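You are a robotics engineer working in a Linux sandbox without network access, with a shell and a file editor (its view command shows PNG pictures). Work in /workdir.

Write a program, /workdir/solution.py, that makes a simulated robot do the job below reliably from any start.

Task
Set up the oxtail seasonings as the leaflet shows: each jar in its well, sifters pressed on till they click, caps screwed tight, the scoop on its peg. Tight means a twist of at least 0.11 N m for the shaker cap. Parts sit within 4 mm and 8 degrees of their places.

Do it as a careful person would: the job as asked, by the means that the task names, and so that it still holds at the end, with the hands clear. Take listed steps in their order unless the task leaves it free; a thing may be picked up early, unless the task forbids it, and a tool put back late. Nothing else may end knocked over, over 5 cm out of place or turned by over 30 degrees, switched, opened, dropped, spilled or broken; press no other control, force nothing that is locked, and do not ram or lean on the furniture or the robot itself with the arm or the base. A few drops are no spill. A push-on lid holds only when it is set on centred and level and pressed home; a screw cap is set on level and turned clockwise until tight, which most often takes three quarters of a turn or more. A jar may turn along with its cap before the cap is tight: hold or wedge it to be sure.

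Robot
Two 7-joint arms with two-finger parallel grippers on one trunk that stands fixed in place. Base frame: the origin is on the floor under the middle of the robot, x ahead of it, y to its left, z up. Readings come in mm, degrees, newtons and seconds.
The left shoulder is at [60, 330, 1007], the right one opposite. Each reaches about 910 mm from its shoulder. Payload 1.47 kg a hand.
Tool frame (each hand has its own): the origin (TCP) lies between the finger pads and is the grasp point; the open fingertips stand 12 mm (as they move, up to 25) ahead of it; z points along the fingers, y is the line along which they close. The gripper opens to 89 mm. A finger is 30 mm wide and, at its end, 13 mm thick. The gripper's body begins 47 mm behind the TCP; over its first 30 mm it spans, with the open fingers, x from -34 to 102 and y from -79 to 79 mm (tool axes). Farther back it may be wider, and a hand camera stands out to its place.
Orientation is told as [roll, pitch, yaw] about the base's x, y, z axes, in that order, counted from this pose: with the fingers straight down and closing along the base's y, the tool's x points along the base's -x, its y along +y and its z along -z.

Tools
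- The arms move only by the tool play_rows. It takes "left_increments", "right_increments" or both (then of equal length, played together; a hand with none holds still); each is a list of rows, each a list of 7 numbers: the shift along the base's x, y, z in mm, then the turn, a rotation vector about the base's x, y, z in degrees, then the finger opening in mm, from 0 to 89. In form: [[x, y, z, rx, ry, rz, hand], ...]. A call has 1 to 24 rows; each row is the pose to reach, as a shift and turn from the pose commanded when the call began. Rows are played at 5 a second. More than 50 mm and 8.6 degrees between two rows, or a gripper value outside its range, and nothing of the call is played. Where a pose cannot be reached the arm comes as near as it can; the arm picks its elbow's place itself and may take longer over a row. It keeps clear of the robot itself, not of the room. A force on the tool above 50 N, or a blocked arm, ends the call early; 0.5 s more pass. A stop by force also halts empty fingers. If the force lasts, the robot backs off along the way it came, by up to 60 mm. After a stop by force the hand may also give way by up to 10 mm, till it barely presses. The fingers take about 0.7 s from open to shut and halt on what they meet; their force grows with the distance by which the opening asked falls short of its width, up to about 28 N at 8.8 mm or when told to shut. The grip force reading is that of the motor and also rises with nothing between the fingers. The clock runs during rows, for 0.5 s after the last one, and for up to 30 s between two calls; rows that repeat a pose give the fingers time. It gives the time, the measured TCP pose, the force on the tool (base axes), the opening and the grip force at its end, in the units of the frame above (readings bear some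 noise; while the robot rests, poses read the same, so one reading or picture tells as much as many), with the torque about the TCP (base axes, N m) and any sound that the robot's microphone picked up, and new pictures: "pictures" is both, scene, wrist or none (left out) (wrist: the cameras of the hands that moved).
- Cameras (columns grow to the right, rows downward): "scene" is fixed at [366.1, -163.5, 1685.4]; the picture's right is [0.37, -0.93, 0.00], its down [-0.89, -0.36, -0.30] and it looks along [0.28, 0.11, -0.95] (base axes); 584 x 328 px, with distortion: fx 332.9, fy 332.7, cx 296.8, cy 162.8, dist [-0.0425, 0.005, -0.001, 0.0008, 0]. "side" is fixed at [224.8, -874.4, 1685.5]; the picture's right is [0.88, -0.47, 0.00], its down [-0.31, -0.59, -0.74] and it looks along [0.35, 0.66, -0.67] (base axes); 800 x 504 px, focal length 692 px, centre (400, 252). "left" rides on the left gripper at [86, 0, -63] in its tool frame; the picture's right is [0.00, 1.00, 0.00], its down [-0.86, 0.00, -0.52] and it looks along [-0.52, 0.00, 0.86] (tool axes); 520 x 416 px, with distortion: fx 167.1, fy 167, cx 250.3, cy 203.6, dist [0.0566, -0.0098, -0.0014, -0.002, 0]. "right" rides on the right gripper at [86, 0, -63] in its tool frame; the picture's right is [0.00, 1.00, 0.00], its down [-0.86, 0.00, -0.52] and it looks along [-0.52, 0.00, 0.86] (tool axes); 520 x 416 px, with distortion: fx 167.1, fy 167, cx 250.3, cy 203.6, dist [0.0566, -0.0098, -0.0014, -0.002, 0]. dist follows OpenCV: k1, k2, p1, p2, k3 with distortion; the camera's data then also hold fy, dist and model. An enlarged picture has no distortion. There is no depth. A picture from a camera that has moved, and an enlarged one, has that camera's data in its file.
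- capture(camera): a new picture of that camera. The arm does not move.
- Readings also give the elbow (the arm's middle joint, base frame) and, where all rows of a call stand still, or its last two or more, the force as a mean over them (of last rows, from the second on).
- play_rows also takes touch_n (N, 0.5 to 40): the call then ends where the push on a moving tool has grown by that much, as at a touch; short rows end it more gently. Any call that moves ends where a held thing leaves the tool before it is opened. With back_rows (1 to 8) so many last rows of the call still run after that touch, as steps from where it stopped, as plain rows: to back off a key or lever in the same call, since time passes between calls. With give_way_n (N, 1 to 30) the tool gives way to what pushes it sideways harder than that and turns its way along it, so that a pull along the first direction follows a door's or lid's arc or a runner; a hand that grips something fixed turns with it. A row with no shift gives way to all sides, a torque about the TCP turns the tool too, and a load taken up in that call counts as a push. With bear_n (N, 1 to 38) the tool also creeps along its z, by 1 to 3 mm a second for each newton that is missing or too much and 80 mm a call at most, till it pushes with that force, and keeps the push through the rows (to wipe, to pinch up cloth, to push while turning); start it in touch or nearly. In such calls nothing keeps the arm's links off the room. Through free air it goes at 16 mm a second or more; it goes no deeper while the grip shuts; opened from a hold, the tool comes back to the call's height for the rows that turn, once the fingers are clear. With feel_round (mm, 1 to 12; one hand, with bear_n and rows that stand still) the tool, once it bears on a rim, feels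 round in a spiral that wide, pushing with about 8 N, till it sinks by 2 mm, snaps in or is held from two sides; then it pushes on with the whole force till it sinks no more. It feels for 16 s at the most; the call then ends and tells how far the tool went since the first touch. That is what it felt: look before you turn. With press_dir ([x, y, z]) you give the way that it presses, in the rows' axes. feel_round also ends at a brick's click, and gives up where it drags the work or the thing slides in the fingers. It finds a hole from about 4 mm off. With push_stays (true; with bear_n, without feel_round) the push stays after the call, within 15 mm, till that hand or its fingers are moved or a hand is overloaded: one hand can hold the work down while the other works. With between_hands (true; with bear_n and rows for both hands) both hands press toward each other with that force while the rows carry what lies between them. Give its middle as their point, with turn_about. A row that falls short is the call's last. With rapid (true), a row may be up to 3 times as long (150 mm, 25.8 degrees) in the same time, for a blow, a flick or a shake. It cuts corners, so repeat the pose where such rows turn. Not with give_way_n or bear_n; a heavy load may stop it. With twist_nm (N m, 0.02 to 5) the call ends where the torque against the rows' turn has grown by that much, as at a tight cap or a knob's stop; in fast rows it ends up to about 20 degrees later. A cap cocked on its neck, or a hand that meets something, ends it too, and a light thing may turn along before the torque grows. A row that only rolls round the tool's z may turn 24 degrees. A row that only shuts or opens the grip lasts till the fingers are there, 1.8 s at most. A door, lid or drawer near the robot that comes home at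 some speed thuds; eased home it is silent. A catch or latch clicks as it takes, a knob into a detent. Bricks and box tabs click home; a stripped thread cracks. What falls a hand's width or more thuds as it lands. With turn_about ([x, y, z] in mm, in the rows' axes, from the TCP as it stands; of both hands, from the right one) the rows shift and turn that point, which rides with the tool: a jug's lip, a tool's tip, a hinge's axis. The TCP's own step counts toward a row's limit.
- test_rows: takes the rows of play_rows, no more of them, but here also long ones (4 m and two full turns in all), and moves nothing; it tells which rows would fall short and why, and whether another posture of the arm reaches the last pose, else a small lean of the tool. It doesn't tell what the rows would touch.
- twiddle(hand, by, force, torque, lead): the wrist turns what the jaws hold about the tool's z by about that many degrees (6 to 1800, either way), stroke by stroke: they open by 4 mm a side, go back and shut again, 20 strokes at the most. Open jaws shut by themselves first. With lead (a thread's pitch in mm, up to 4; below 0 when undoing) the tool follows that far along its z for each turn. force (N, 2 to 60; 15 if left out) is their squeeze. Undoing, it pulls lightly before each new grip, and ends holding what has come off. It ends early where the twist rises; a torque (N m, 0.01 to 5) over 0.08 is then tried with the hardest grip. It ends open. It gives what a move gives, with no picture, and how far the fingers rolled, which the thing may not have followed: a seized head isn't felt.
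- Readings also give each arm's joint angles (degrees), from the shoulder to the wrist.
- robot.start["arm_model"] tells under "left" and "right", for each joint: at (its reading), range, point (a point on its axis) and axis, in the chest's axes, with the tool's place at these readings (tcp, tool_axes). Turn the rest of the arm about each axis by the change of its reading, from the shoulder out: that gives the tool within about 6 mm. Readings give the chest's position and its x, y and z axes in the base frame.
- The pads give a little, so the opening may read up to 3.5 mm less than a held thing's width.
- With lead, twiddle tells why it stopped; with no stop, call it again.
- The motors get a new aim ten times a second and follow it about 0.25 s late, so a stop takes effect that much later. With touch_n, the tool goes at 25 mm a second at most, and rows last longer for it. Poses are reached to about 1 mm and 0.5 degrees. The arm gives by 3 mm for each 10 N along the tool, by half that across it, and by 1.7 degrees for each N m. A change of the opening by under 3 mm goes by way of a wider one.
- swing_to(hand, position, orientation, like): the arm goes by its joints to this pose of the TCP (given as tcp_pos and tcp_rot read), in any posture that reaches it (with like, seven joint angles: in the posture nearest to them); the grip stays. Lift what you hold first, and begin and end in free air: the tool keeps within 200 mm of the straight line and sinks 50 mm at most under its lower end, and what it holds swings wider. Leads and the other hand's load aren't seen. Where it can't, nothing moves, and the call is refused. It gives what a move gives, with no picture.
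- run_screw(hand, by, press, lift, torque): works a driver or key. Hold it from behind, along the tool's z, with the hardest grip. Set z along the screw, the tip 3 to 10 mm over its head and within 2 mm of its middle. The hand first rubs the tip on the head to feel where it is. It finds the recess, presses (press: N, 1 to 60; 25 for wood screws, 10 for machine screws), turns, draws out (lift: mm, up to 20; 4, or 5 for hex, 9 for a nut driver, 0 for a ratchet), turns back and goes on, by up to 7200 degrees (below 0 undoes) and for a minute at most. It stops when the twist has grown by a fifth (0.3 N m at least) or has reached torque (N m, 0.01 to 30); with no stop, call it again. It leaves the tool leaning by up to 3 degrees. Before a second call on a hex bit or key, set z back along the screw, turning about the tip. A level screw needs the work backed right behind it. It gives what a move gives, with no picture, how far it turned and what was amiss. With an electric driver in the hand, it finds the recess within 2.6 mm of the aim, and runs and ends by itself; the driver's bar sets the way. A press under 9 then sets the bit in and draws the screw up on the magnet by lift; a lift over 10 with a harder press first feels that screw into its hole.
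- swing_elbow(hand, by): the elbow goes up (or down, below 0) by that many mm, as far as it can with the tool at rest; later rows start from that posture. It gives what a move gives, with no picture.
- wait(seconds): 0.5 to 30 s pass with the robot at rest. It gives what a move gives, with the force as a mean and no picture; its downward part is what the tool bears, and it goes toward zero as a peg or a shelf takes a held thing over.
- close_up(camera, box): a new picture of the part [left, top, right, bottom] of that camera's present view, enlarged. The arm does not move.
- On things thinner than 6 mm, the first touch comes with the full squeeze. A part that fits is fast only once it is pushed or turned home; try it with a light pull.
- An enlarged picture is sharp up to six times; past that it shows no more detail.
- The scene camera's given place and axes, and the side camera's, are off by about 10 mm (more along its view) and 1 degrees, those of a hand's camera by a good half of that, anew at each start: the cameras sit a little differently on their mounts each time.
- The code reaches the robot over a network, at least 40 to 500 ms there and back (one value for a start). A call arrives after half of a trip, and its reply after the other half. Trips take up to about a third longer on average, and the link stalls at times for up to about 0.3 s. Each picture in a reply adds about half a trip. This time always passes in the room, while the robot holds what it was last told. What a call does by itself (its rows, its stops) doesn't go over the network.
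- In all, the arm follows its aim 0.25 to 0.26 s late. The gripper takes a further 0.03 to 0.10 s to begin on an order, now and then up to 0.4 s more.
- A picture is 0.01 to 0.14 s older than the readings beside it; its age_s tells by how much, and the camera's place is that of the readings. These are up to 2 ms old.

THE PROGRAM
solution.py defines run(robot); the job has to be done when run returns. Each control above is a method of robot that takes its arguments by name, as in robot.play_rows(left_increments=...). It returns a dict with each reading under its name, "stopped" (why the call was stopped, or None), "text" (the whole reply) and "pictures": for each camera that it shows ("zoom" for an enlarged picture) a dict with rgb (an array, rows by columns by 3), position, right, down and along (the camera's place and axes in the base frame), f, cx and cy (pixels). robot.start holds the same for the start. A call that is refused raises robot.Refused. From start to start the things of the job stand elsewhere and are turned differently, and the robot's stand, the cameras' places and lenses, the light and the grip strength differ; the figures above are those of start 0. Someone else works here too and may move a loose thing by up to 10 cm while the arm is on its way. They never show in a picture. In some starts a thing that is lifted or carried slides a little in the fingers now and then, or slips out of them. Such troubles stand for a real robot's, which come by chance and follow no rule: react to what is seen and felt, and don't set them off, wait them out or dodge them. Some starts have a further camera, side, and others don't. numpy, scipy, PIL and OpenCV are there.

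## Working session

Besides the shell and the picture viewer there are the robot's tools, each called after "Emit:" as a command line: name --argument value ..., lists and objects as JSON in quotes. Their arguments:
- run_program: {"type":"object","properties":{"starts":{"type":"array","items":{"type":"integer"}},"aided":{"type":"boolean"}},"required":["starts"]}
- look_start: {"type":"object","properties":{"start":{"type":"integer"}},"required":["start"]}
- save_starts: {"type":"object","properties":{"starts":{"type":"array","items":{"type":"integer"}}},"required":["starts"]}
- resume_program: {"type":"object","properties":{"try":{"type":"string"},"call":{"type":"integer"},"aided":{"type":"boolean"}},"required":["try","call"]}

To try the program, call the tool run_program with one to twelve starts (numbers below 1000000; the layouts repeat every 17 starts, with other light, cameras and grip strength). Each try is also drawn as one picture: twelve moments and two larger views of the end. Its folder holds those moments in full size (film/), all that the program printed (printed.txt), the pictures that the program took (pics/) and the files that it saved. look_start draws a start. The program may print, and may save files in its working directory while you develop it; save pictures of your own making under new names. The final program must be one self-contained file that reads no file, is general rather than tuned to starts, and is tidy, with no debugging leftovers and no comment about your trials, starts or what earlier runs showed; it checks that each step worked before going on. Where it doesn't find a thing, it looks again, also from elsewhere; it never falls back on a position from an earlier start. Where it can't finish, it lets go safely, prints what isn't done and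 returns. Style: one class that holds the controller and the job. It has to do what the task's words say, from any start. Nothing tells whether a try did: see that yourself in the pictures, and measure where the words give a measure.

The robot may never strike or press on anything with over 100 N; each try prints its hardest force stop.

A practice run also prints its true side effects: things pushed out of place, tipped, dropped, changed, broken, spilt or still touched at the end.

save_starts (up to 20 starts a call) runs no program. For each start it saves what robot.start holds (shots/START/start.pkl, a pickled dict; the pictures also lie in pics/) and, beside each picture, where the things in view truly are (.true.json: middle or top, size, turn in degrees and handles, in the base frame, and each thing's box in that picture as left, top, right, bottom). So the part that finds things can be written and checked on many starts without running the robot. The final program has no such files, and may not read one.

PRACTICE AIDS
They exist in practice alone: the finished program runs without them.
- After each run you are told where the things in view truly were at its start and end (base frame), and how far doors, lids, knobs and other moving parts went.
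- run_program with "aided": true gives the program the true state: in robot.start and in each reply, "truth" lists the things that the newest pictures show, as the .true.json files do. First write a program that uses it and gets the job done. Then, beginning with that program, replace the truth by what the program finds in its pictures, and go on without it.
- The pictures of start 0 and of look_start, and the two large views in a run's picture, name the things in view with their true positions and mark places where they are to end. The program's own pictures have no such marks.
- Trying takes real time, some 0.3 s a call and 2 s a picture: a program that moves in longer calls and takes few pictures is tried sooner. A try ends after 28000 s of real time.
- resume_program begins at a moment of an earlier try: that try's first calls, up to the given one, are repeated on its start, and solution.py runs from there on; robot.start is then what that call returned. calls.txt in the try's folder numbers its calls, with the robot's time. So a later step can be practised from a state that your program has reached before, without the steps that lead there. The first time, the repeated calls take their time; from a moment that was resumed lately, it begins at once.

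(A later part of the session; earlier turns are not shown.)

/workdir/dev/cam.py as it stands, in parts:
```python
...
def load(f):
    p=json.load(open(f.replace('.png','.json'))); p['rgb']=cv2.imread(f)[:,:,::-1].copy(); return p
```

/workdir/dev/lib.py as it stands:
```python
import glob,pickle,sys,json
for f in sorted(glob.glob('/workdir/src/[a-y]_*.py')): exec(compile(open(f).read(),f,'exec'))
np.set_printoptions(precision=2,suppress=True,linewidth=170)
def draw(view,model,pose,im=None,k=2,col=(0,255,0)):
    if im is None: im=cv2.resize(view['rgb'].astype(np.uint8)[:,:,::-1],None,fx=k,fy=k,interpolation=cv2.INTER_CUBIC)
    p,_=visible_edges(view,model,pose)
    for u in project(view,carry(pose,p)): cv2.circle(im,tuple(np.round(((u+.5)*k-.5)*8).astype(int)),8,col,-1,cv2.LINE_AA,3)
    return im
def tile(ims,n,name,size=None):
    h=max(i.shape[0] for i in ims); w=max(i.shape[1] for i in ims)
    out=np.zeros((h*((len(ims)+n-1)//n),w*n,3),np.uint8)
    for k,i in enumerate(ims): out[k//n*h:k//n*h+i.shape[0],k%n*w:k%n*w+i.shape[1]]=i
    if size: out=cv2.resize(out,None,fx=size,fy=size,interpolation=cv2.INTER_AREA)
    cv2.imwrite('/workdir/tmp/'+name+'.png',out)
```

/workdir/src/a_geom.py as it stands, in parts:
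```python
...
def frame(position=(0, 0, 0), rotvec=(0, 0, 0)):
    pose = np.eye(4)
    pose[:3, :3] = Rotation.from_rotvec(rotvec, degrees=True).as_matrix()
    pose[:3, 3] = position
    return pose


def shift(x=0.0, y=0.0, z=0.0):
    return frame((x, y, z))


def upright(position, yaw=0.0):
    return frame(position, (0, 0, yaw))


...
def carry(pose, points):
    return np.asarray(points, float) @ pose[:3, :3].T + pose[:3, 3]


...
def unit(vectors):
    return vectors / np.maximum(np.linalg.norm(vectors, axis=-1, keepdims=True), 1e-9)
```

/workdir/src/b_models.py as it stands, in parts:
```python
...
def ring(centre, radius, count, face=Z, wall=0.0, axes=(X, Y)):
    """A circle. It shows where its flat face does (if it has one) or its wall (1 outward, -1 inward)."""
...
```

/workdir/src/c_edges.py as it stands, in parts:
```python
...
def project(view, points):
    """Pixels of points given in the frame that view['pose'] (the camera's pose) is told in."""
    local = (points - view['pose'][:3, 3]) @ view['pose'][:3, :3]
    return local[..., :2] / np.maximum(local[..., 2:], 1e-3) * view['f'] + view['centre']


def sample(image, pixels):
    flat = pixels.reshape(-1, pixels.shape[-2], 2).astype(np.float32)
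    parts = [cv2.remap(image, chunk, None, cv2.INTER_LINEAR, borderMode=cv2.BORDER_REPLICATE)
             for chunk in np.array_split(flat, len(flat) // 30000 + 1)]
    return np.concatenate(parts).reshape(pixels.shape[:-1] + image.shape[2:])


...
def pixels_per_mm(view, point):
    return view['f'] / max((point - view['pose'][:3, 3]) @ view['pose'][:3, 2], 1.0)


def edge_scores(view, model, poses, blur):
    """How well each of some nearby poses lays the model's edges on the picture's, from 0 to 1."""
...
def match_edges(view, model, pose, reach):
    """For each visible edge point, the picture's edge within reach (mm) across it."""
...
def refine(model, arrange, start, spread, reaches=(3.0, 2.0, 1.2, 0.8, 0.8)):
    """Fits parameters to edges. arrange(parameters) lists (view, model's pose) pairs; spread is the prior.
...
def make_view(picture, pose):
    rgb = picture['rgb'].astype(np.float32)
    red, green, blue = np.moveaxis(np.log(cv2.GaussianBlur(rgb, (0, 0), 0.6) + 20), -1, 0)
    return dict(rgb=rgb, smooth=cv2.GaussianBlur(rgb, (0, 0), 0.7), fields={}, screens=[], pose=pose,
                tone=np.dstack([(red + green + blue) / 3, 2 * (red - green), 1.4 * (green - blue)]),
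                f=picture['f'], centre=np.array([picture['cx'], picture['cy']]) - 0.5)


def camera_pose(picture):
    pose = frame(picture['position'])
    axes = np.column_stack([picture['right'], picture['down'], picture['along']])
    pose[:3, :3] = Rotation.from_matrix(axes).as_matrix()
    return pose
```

View /workdir/tmp/a.png

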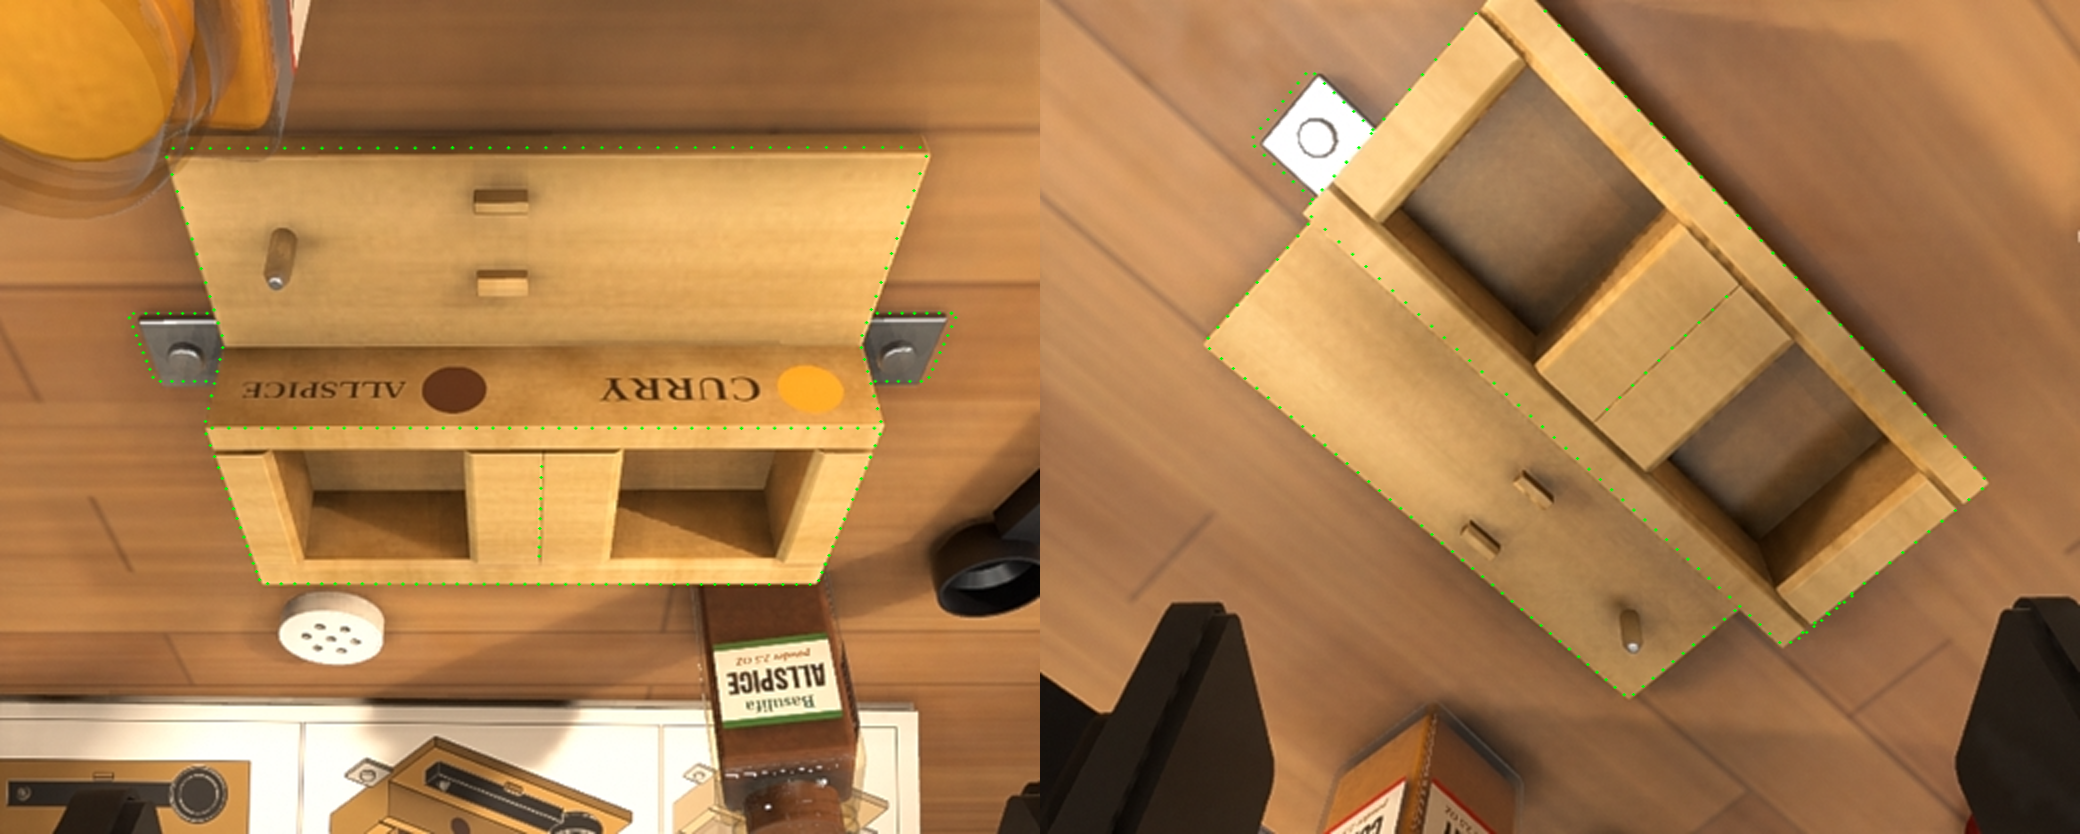

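```bash
cd /workdir; cat > dev/dimfit.py <<'E'
exec(open('/workdir/dev/lib.py').read())
_line=line; _counts=[]; _k=[0]
def line(start,end,face=Z,other=None,step=4.0):
    start,end=np.asarray(start,float),np.asarray(end,float)
    if _k[0] is None: return _line(start,end,face,other,step)
    if _k[0]>=len(_counts): _counts.append(max(2,int(np.linalg.norm(end-start)/step)))
    n=_counts[_k[0]]; _k[0]+=1
    t=(np.arange(n)[:,None]+.5)/n
    o=np.ones((n,1))
    return np.stack([start+(end-start)*t,o*unit(end-start),o*face,o*(face if other is None else other)],1)
def dimfit(build,P,S,reaches=(3,2,1.2,.8,.8,.6)):
    """build(dict)-> list of (view,model,pose)"""
    _counts.clear()
    keys=list(P); x0=np.array([P[k] for k in keys],float); sp=np.array([S.get(k,S['*']) for k in keys],float); x=x0
    def B(x):
        _k[0]=0; r=build(dict(zip(keys,x))); _k[0]=None; return r
    for reach in reaches:
        ms=[]
        for v,m,T in B(x):
            m=dict(m); m.pop('tubes',None)
            p,n,l,c=match_edges(v,m,T,reach)
            idx=np.array([np.abs(m['edges'][:,0]-q).sum(1).argmin() for q in p],int)
            ms.append((idx,n,l,c,max(.5,.25*reach*pixels_per_mm(v,T[:3,3]))))
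        def mis(x): return [((project(v,carry(T,m['edges'][i,0]))*n).sum(1)-l)/s for (v,m,T),(i,n,l,c,s) in zip(B(x),ms)]
        x=least_squares(lambda t:np.concatenate([np.sign(m)*np.sqrt(np.log1p(m*m)) for m in mis(t)]+[(t-x0)/sp]),x,x_scale=sp,max_nfev=8).x
    print(' '.join(f'{k}={v:.2f}' for k,v in zip(keys,x)))
    print('inl',np.array([(abs(m)<2).sum()/max(1,q[3]) for m,q in zip(mis(x),ms)]))
    return dict(zip(keys,x)),B(x)
E
cat > dev/fit_rack.py <<'E'
exec(open('/workdir/dev/dimfit.py').read())
L=pickle.load(open('runs/004_start0/log.pkl','rb'))
V=[make_view(p,camera_pose(p)) for p in L]
P=dict(U0=-59.8,U1=61,W=82,zp=6,zt=36,uf=-6,t0=-11,t1=11,vt=104,ztab=2,d1=66,d2=-20,dz=21,dr=8.5,w0=3.5,w1=51.5,wi=17,wo=65,zc=34,
 h0=-7,h1=3.1,h2=-6,h3=.6,h4=0,h5=0,g0=-4,g1=0,g2=7,g3=0,g4=0,g5=0,y=-39.8,yaw=0,sx=654,sy=-339,sr=19,sh=9,hr=2,hR=9,syaw=106,cx=571,cy=-186,cr=22.6,ch=22.7,c0=23)
S={'*':3,'h3':.7,'h4':.7,'h5':.7,'g3':.7,'g4':.7,'g5':.7,'g0':6,'g1':6,'g2':6}
def rack(d):
    g=type('o',(),d)
    E=[line((g.U0,-g.W,g.zp),(g.U0,g.W,g.zp),Z),line((g.U1,-g.W,g.zt),(g.U1,g.W,g.zt),Z),line((g.uf,-g.W,g.zt),(g.uf,g.W,g.zt),Z),line((g.uf,-g.W,g.zp),(g.uf,g.W,g.zp),-X)]
    for s in(-1,1):
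        E+=[line((g.U0,s*g.W,g.zp),(g.uf,s*g.W,g.zp),Z),line((g.uf,s*g.W,g.zt),(g.U1,s*g.W,g.zt),Z),line((g.uf,s*g.W,g.zp),(g.uf,s*g.W,g.zt),-X),
            line((g.t0,s*g.vt,g.ztab),(g.t1,s*g.vt,g.ztab),Z,step=3)]
        for t in(g.t0,g.t1): E+=[line((t,s*84,g.ztab),(t,s*g.vt,g.ztab),Z,step=3)]
    E+=[line((6,0,g.zt),(49,0,g.zt))]
    E+=[ring(np.array([g.uf,v,g.dz]),g.dr,20,-X,0,(Y,Z)) for v in(g.d1,g.d2)]
    return dict(edges=np.concatenate(E),solids=[box((g.uf+.3,-g.W+.3,0),(g.U1-.3,g.W-.3,g.zt-.3)),box((g.U0+.3,-g.W+.3,0),(g.U1-.3,g.W-.3,g.zp-.3))])
def build(d):
    g=type('o',(),d)
    M=rack(d); H=frame([d[f'h{i}'] for i in range(3)],[d[f'h{i}'] for i in range(3,6)]); G=frame([d[f'g{i}'] for i in range(3)],[d[f'g{i}'] for i in range(3,6)])
    T=upright((694.2,g.y,740),g.yaw)
    out=[(dict(V[i],pose=V[i]['pose']@H),M,T) for i in range(9)]
    if LEFT: out+=[(dict(V[i],pose=V[i]['pose']@G),M,T) for i in range(24,28)]
    Sf=dict(edges=np.concatenate([ring(g.sh*Z,g.sr,60),ring(0*Z,g.sr,60,None,1)]+[ring(g.sh*Z+r*np.array([np.cos(a),np.sin(a),0]),g.hr,10) for r,a in[(0,0)]+[(g.hR,k*np.pi/3) for k in range(6)]]))
    out+=[(dict(V[i],pose=V[i]['pose']@H),Sf,upright((g.sx,g.sy,740),g.syaw)) for i in range(19,24)]
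    C=dict(edges=np.concatenate([ring(g.ch*Z,g.cr,60),ring(0*Z,g.c0,60,None,1)]))
    out+=[(dict(V[i],pose=V[i]['pose']@H),C,upright((g.cx,g.cy,740))) for i in range(14,19)]
    return out
LEFT=False
# find dots roughly
_k[0]=None
v=dict(V[1],pose=V[1]['pose']@frame([-7,3.1,-6],[.6,0,0]))
for uv in((405,194.5),(227,194.5)):
    r=v['pose'][:3,:3]@np.r_[(np.array(uv)-v['centre'])/v['f'],1]; p=v['pose'][:3,3]; q=p+r*(688.2-p[0])/r[0]; print(q-[694.2,-39.8,740])
    P['d1' if uv[0]>300 else 'd2']=q[1]+39.8; P['dz']=q[2]-740
P,out=dimfit(build,P,S,(3,2,1.2,1.2,.8,.8,.6))
pickle.dump(P,open('tmp/P0.pkl','wb'))
tile([draw(*out[k]) for k in(1,5,10,15)],2,'a',.8)
E
time python3 dev/fit_rack.py
```

```text
[-6.   66.82 21.58]
[ -6.   -21.8   22.35]
U0=-61.20 U1=61.00 W=82.13 zp=7.53 zt=35.84 uf=-7.14 t0=-10.55 t1=12.31 vt=104.09 ztab=2.25 d1=66.21 d2=-22.32 dz=23.31 dr=7.96 w0=3.50 w1=51.50 wi=17.00 wo=65.00 zc=34.00 h0=-6.70 h1=2.89 h2=-7.70 h3=0.42 h4=-0.13 h5=0.26 g0=-4.00 g1=0.00 g2=7.00 g3=0.00 g4=0.00 g5=0.00 y=-39.73 yaw=0.22 sx=654.42 sy=-339.05 sr=19.00 sh=9.24 hr=2.10 hR=9.02 syaw=106.47 cx=570.95 cy=-185.79 cr=22.04 ch=23.39 c0=22.89
inl [0.97 0.96 0.99 0.94 0.94 0.96 0.96 0.87 0.95 0.91 0.63 0.97 0.96 0.99 0.95 0.98 0.98 0.95 0.99]
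real	0m34.869s
user	0m39.657s
sys	0m0.658s
```

View /workdir/tmp/a.png

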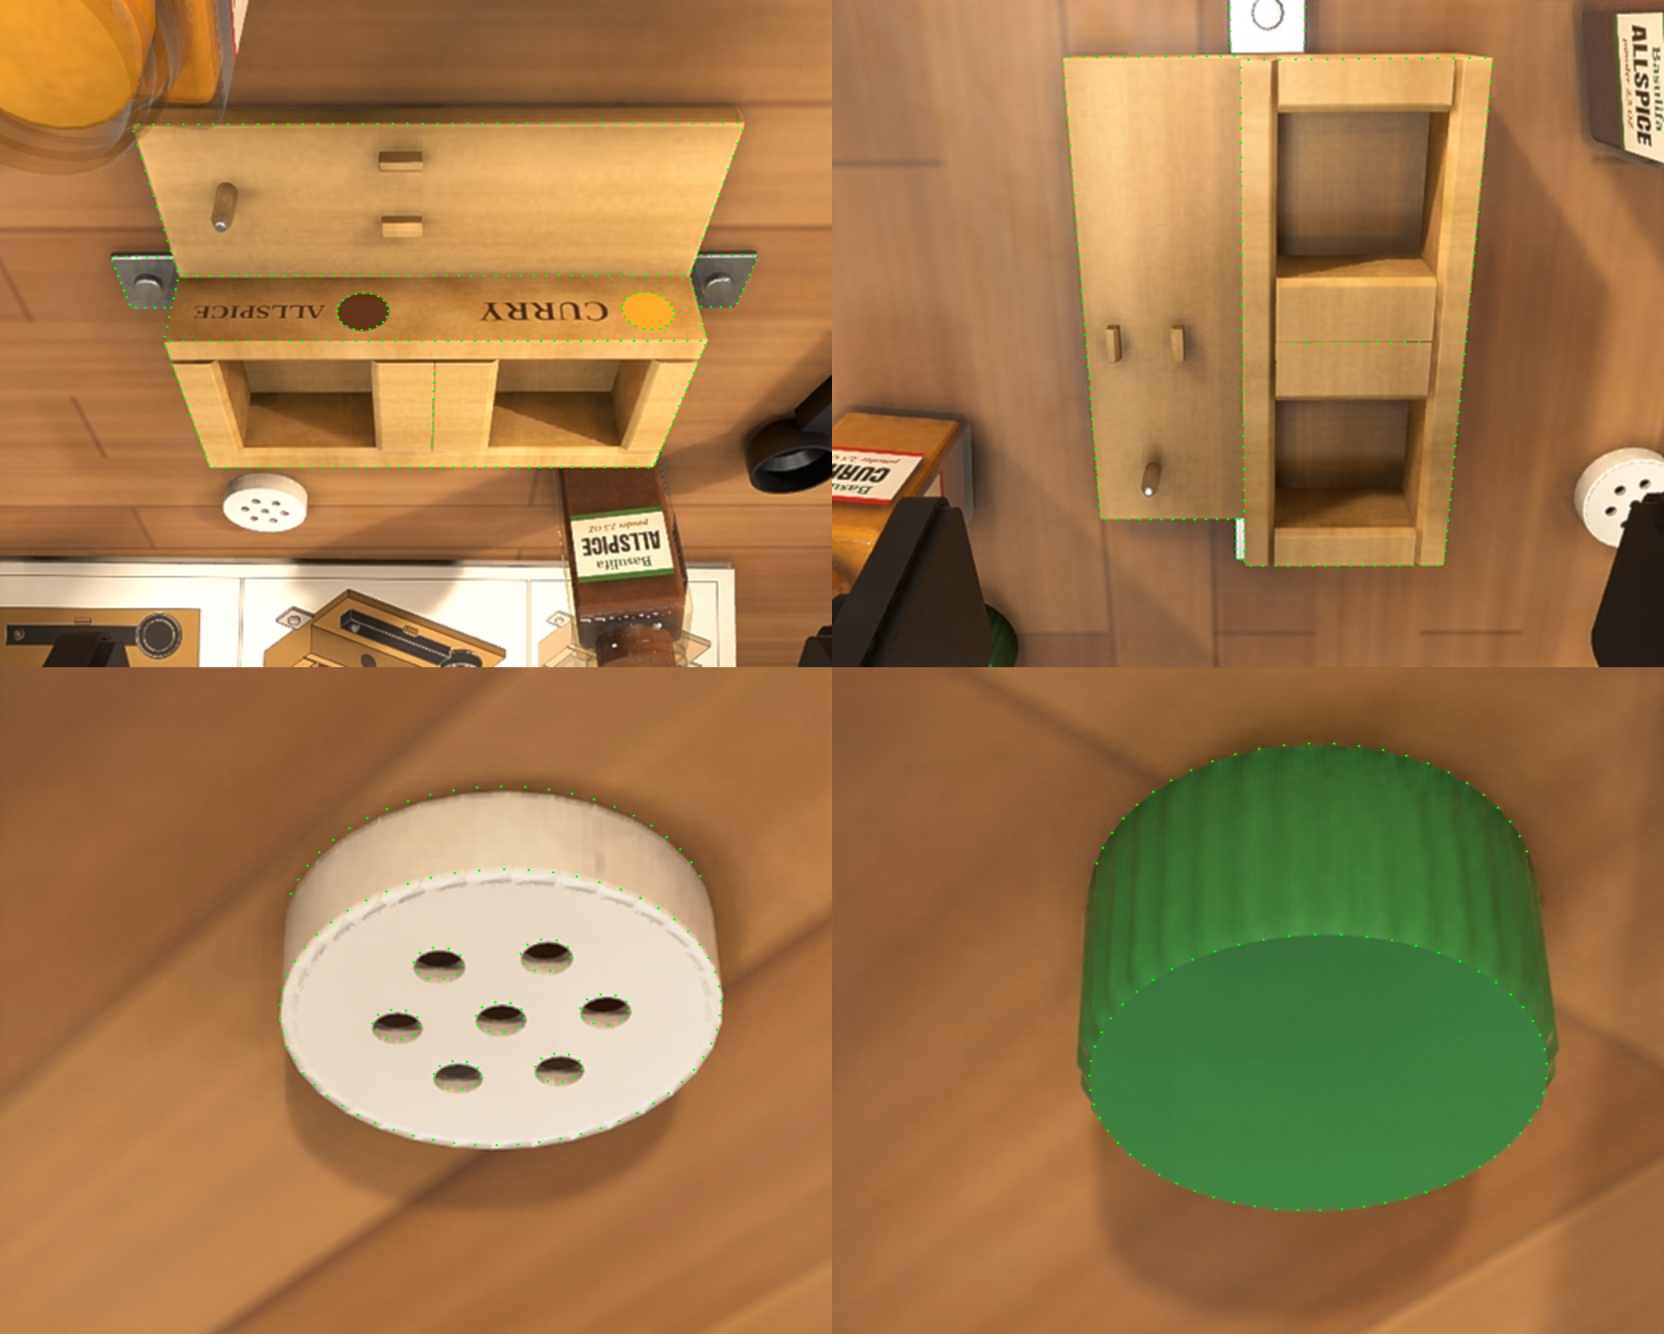

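```bash
cd /workdir; cat > dev/rect.py <<'E'
exec(open('/workdir/dev/lib.py').read())
def rect(v,T,a,b,res,grid=10):
    # plane z=0 of T; columns along x from a[0]..a[1], rows along -y
    xs=np.arange(a[0],a[1],res); ys=np.arange(b[1],b[0],-res)
    G=np.stack(np.meshgrid(xs,ys)+(np.zeros((len(ys),len(xs))),),-1)
    im=sample(v['rgb'],project(v,carry(T,G))).astype(np.uint8)[:,:,::-1].copy()
    o=im.copy()
    for k in range(int(np.ceil(a[0]/grid))*grid,int(a[1])+1,grid):
        x=int(round((k-a[0])/res)); cv2.line(o,(x,0),(x,9999),(255,255,0),1); cv2.putText(im,str(k),(x+2,10),0,.35,(255,255,255))
    for k in range(int(np.ceil(b[0]/grid))*grid,int(b[1])+1,grid):
        y=int(round((b[1]-k)/res)); cv2.line(o,(0,y),(9999,y),(255,255,0),1); cv2.putText(im,str(k),(0,y-2),0,.35,(255,255,255))
    return cv2.addWeighted(im,.7,o,.3,0)
E
cat > dev/m1.py <<'E'
exec(open('/workdir/dev/rect.py').read())
L=pickle.load(open('runs/004_start0/log.pkl','rb')); P=pickle.load(open('tmp/P0.pkl','rb'))
src=open('dev/fit_rack.py').read(); exec(src[src.index('def rack'):src.index('def build')])
M=rack(P); T=upright((694.2,P['y'],740),P['yaw'])
H=frame([P[f'h{i}'] for i in range(3)],[P[f'h{i}'] for i in range(3,6)])
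V=[make_view(p,camera_pose(p)) for p in L]
def arr(x): return [(dict(V[i],pose=V[i]['pose']@frame(x[:3],x[3:6])),T) for i in range(24,28)]
v=V[24]; PP=np.array([shift(a,b,c)@T for a in range(-16,17,1) for b in range(-16,17,1) for c in range(-12,13,3)])
s=edge_scores(v,M,PP,1.2); dp=PP[s.argmax()][:3,3]-T[:3,3]
x,q=refine(M,arr,np.r_[-v['pose'][:3,:3].T@dp,0,0,0],[6]*3+[.7]*3,(5,4,3,2,1.2,.8,.8)); print(x,q)
G=frame(x[:3],x[3:]); pickle.dump((H,G,T),open('tmp/HG.pkl','wb'))
for i,v in enumerate(V): v['pose']=v['pose']@(H if i<24 else G)
J=upright((563,-100,740),85)
face=lambda k: J@upright((0,0,0),90*k)@frame((0,-23,0),(90,0,0))
ims=[rect(V[32],upright((736,124,752),165),(-75,75),(-22,22),.125),rect(V[30],upright((736,124,752),165),(-75,75),(-22,22),.125)]
tile(ims,1,'a')
ims=[rect(V[9],face(2),(-30,30),(-5,105),.14),rect(V[9],J@upright((0,0,0),180)@frame((0,0,0),(90,0,0)),(-30,30),(-5,105),.14),rect(V[5],T@shift(z=36),(-10,65),(-85,25),.14)]
tile(ims,3,'b')
E
python3 dev/m1.py
```

```text
[-0.8  -2.95  6.01  0.26 -0.14  0.16] [0.89375, 0.9285714285714286, 0.9456869009584664, 0.9456869009584664]
```

View /workdir/tmp/a.png

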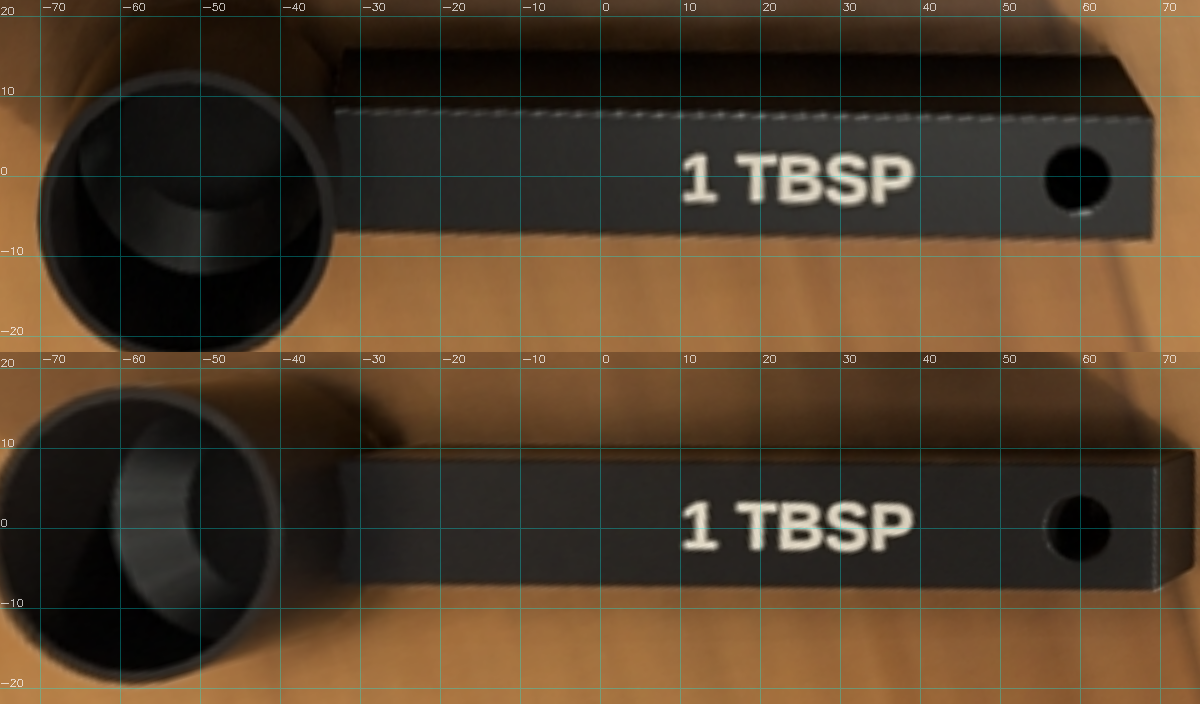

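View /workdir/tmp/b.png

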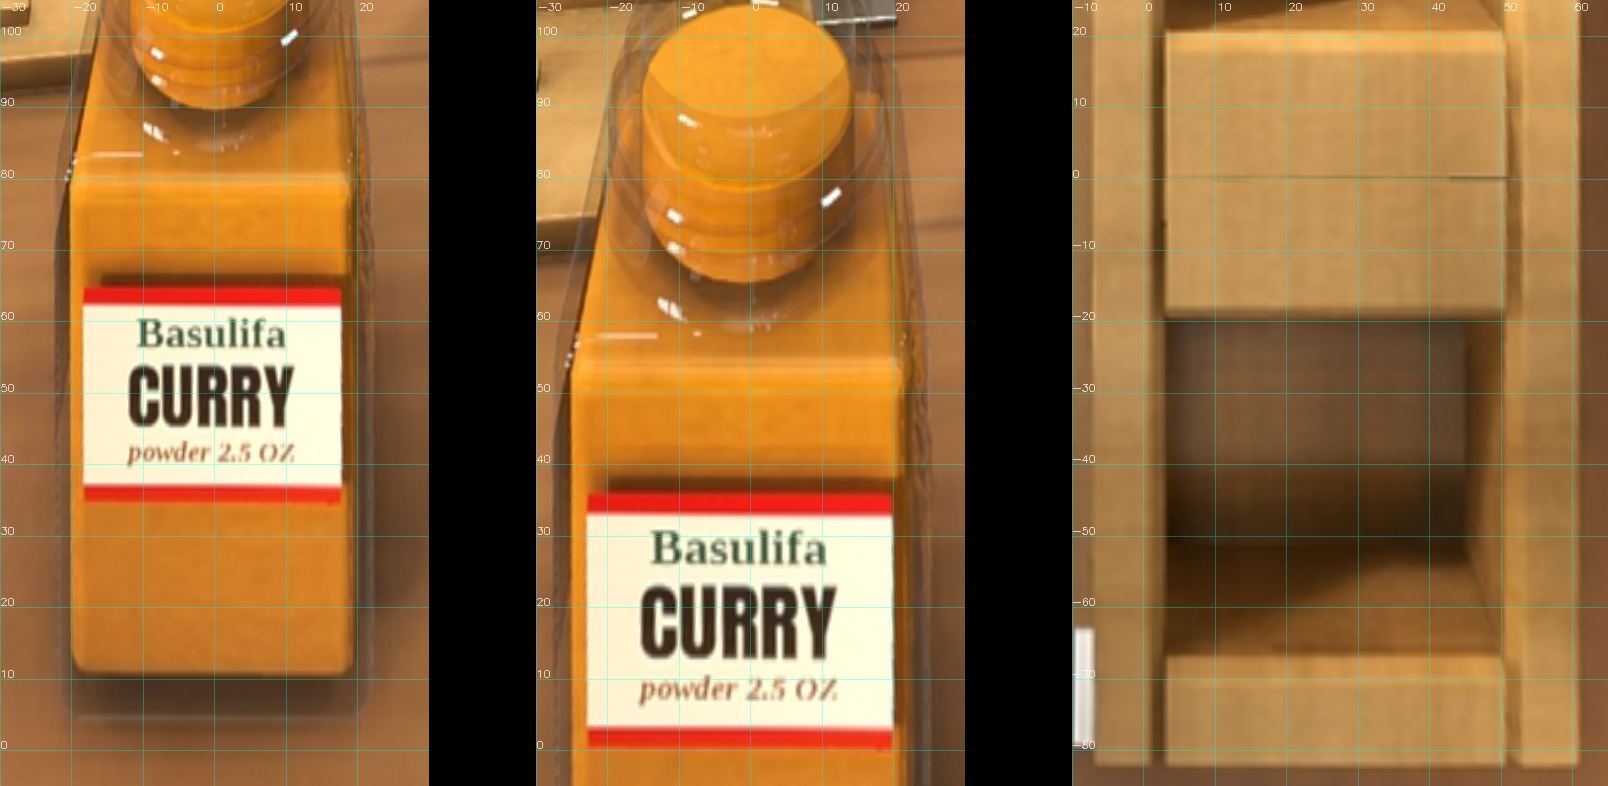

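```bash
cd /workdir; cat > dev/fit2.py <<'E'
exec(open('/workdir/dev/dimfit.py').read())
L=pickle.load(open('runs/004_start0/log.pkl','rb')); H,G,T=pickle.load(open('tmp/HG.pkl','rb'))
V=[make_view(p,camera_pose(p)@(H if i<24 else G)) for i,p in enumerate(L)]
def jar(g):
    E=[]
    for k in range(4):
        R=upright((0,0,0),90*k)[:3,:3]
        F=[line((g.a,-g.w,z),(g.a,g.w,z),X,step=3) for z in(g.z0,g.z1,g.z2,g.z3)]+[line((g.a,s*g.w,g.z1),(g.a,s*g.w,g.z2),X,step=2) for s in(-1,1)]
        F+=[line((g.b,-16,g.zb),(g.b,16,g.zb),X)]
        E.append(np.concatenate(F)@R.T)
    E.append(ring(g.zn*Z,g.rn,36))
    return dict(edges=np.concatenate(E))
def build(d):
    g=type('o',(),d); M=jar(g)
    return [(V[i],M,upright((g.x,g.y,740),g.yaw)) for i in range(9,14)]+[(V[i],M,upright((g.x2,g.y2,740),g.yaw2)) for i in(35,36)]
P,out=dimfit(build,dict(x=563,y=-100,yaw=85,x2=813,y2=41,yaw2=12,a=23,w=18,z0=34.6,z1=37.1,z2=62.2,z3=64.7,b=19.5,zb=4,zn=92,rn=14),{'*':3},(2,2,1.2,1.2,.8,.6))
ims=[draw(*out[k],k=1.4) for k in(1,4,6)]
def build(d):
    g=type('o',(),d)
    E=[line((-30,s*g.w,g.h),(g.e,s*g.w,g.h),Z) for s in(-1,1)]+[line((-30,s*g.w,g.z0),(g.e,s*g.w,g.z0),s*Y) for s in(-1,1)]
    E+=[line((g.e,-g.w,g.h),(g.e,g.w,g.h),Z,step=2),line((g.e,-g.w,g.z0),(g.e,g.w,g.z0),X,step=2),ring(np.array([g.hx,0,g.h]),g.hr,14),ring(np.array([g.bx,0,g.bz]),g.br,40)]
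    M=dict(edges=np.concatenate(E))
    return [(V[i],M,upright((736+g.dx*0,g.y,740),g.yaw)) for i in range(30,35)]
P,out=dimfit(build,dict(dx=0,y=124,yaw=165,w=7.5,h=12,e=69,z0=0,hx=59.5,hr=4.1,bx=-51,bz=18,br=18),{'*':2},(1.2,1.2,.8,.6))
ims+=[draw(*out[k],k=1.4) for k in(1,)]
def build(d):
    g=type('o',(),d); E=[]
    for s in(-1,1):
        c=np.array([g.u,s*g.v,0])
        for k in range(4):
            R=upright((0,0,0),90*k)[:3,:3]
            F=np.concatenate([line((g.a,-20,g.z),(g.a,20,g.z),Z),line((g.b,-20,g.zb),(g.b,20,g.zb),-X)])@R.T; F[:,0]+=c; E.append(F)
    for s in(-1,1):
        for t in(-1,1): E.append(line((g.ru+s*g.rg+t*g.rt,g.rv-g.rl,g.rz),(g.ru+s*g.rg+t*g.rt,g.rv+g.rl,g.rz),step=2)); E.append(line((g.ru+s*g.rg-g.rt,g.rv+t*g.rl,g.rz),(g.ru+s*g.rg+g.rt,g.rv+t*g.rl,g.rz),step=1.5))
    M=dict(edges=np.concatenate(E))
    return [(V[i],M,T) for i in list(range(9))+[24,25,26]]
P,out=dimfit(build,dict(u=27,v=44,a=26,z=35.84,b=24,zb=34,ru=-40,rg=11.2,rt=1.5,rv=-10,rl=6,rz=13),{'*':2,'z':.01},(1.2,.8,.8,.6))
ims+=[draw(*out[k],k=1.4) for k in(0,5)]
tile(ims,3,'a',.8)
# peg: silhouette of a tube
_k[0]=None
def arr(x): return [(V[i],T@shift(x[0],x[1])) for i in list(range(9))+[24,25,26]]
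for r in (2.2,2.5,2.8,3):
    print(r,refine(dict(edges=np.zeros((0,4,3)),tubes=[((0,0),r,9,20)]),arr,[-40,-60],[2,2],(1.5,1,.8,.5)))
E
python3 dev/fit2.py
```

```text
x=563.67 y=-99.83 yaw=84.65 x2=812.63 y2=40.56 yaw2=12.59 a=23.35 w=18.11 z0=36.67 z1=36.67 z2=61.89 z3=64.40 b=21.02 zb=6.50 zn=92.32 rn=14.78
inl [0.91 0.99 0.94 0.95 0.97 0.68 0.87]
dx=0.00 y=124.29 yaw=164.36 w=7.80 h=10.94 e=69.66 z0=0.44 hx=60.04 hr=4.00 bx=-50.22 bz=18.24 br=17.82
inl [0.45 0.97 0.99 0.98 0.48]
u=27.17 v=44.09 a=26.22 z=35.87 b=24.25 zb=33.44 ru=-40.28 rg=10.91 rt=1.97 rv=-10.05 rl=5.89 rz=12.40
inl [0.96 0.94 0.97 0.95 0.88 0.93 0.89 0.8  0.88 0.86 0.89 0.88]
2.2 (array([-39.3, -60.2]), [0.4166666666666667, 0.08333333333333333, 0.4166666666666667, 0.5, 0.5, 0.4166666666666667, 0.4166666666666667, 0.4166666666666667, 0.5833333333333334, 0.4166666666666667, 0.25, 0.3333333333333333])
2.5 (array([-39.84, -60.31]), [0.3333333333333333, 0.16666666666666666, 0.3333333333333333, 0.3333333333333333, 0.3333333333333333, 0.3333333333333333, 0.3333333333333333, 0.3333333333333333, 0.3333333333333333, 0.3333333333333333, 0.25, 0.4166666666666667])
2.8 (array([-40.32, -60.33]), [0.6666666666666666, 0.3333333333333333, 0.6666666666666666, 0.6666666666666666, 0.6666666666666666, 0.6666666666666666, 0.6666666666666666, 0.6666666666666666, 0.6666666666666666, 0.3333333333333333, 0.25, 0.3333333333333333])
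3 (array([-40.3 , -60.28]), [0.5833333333333334, 0.6666666666666666, 0.6666666666666666, 0.6666666666666666, 0.6666666666666666, 0.6666666666666666, 0.6666666666666666, 0.6666666666666666, 0.6666666666666666, 0.3333333333333333, 0.5833333333333334, 0.6666666666666666])
```

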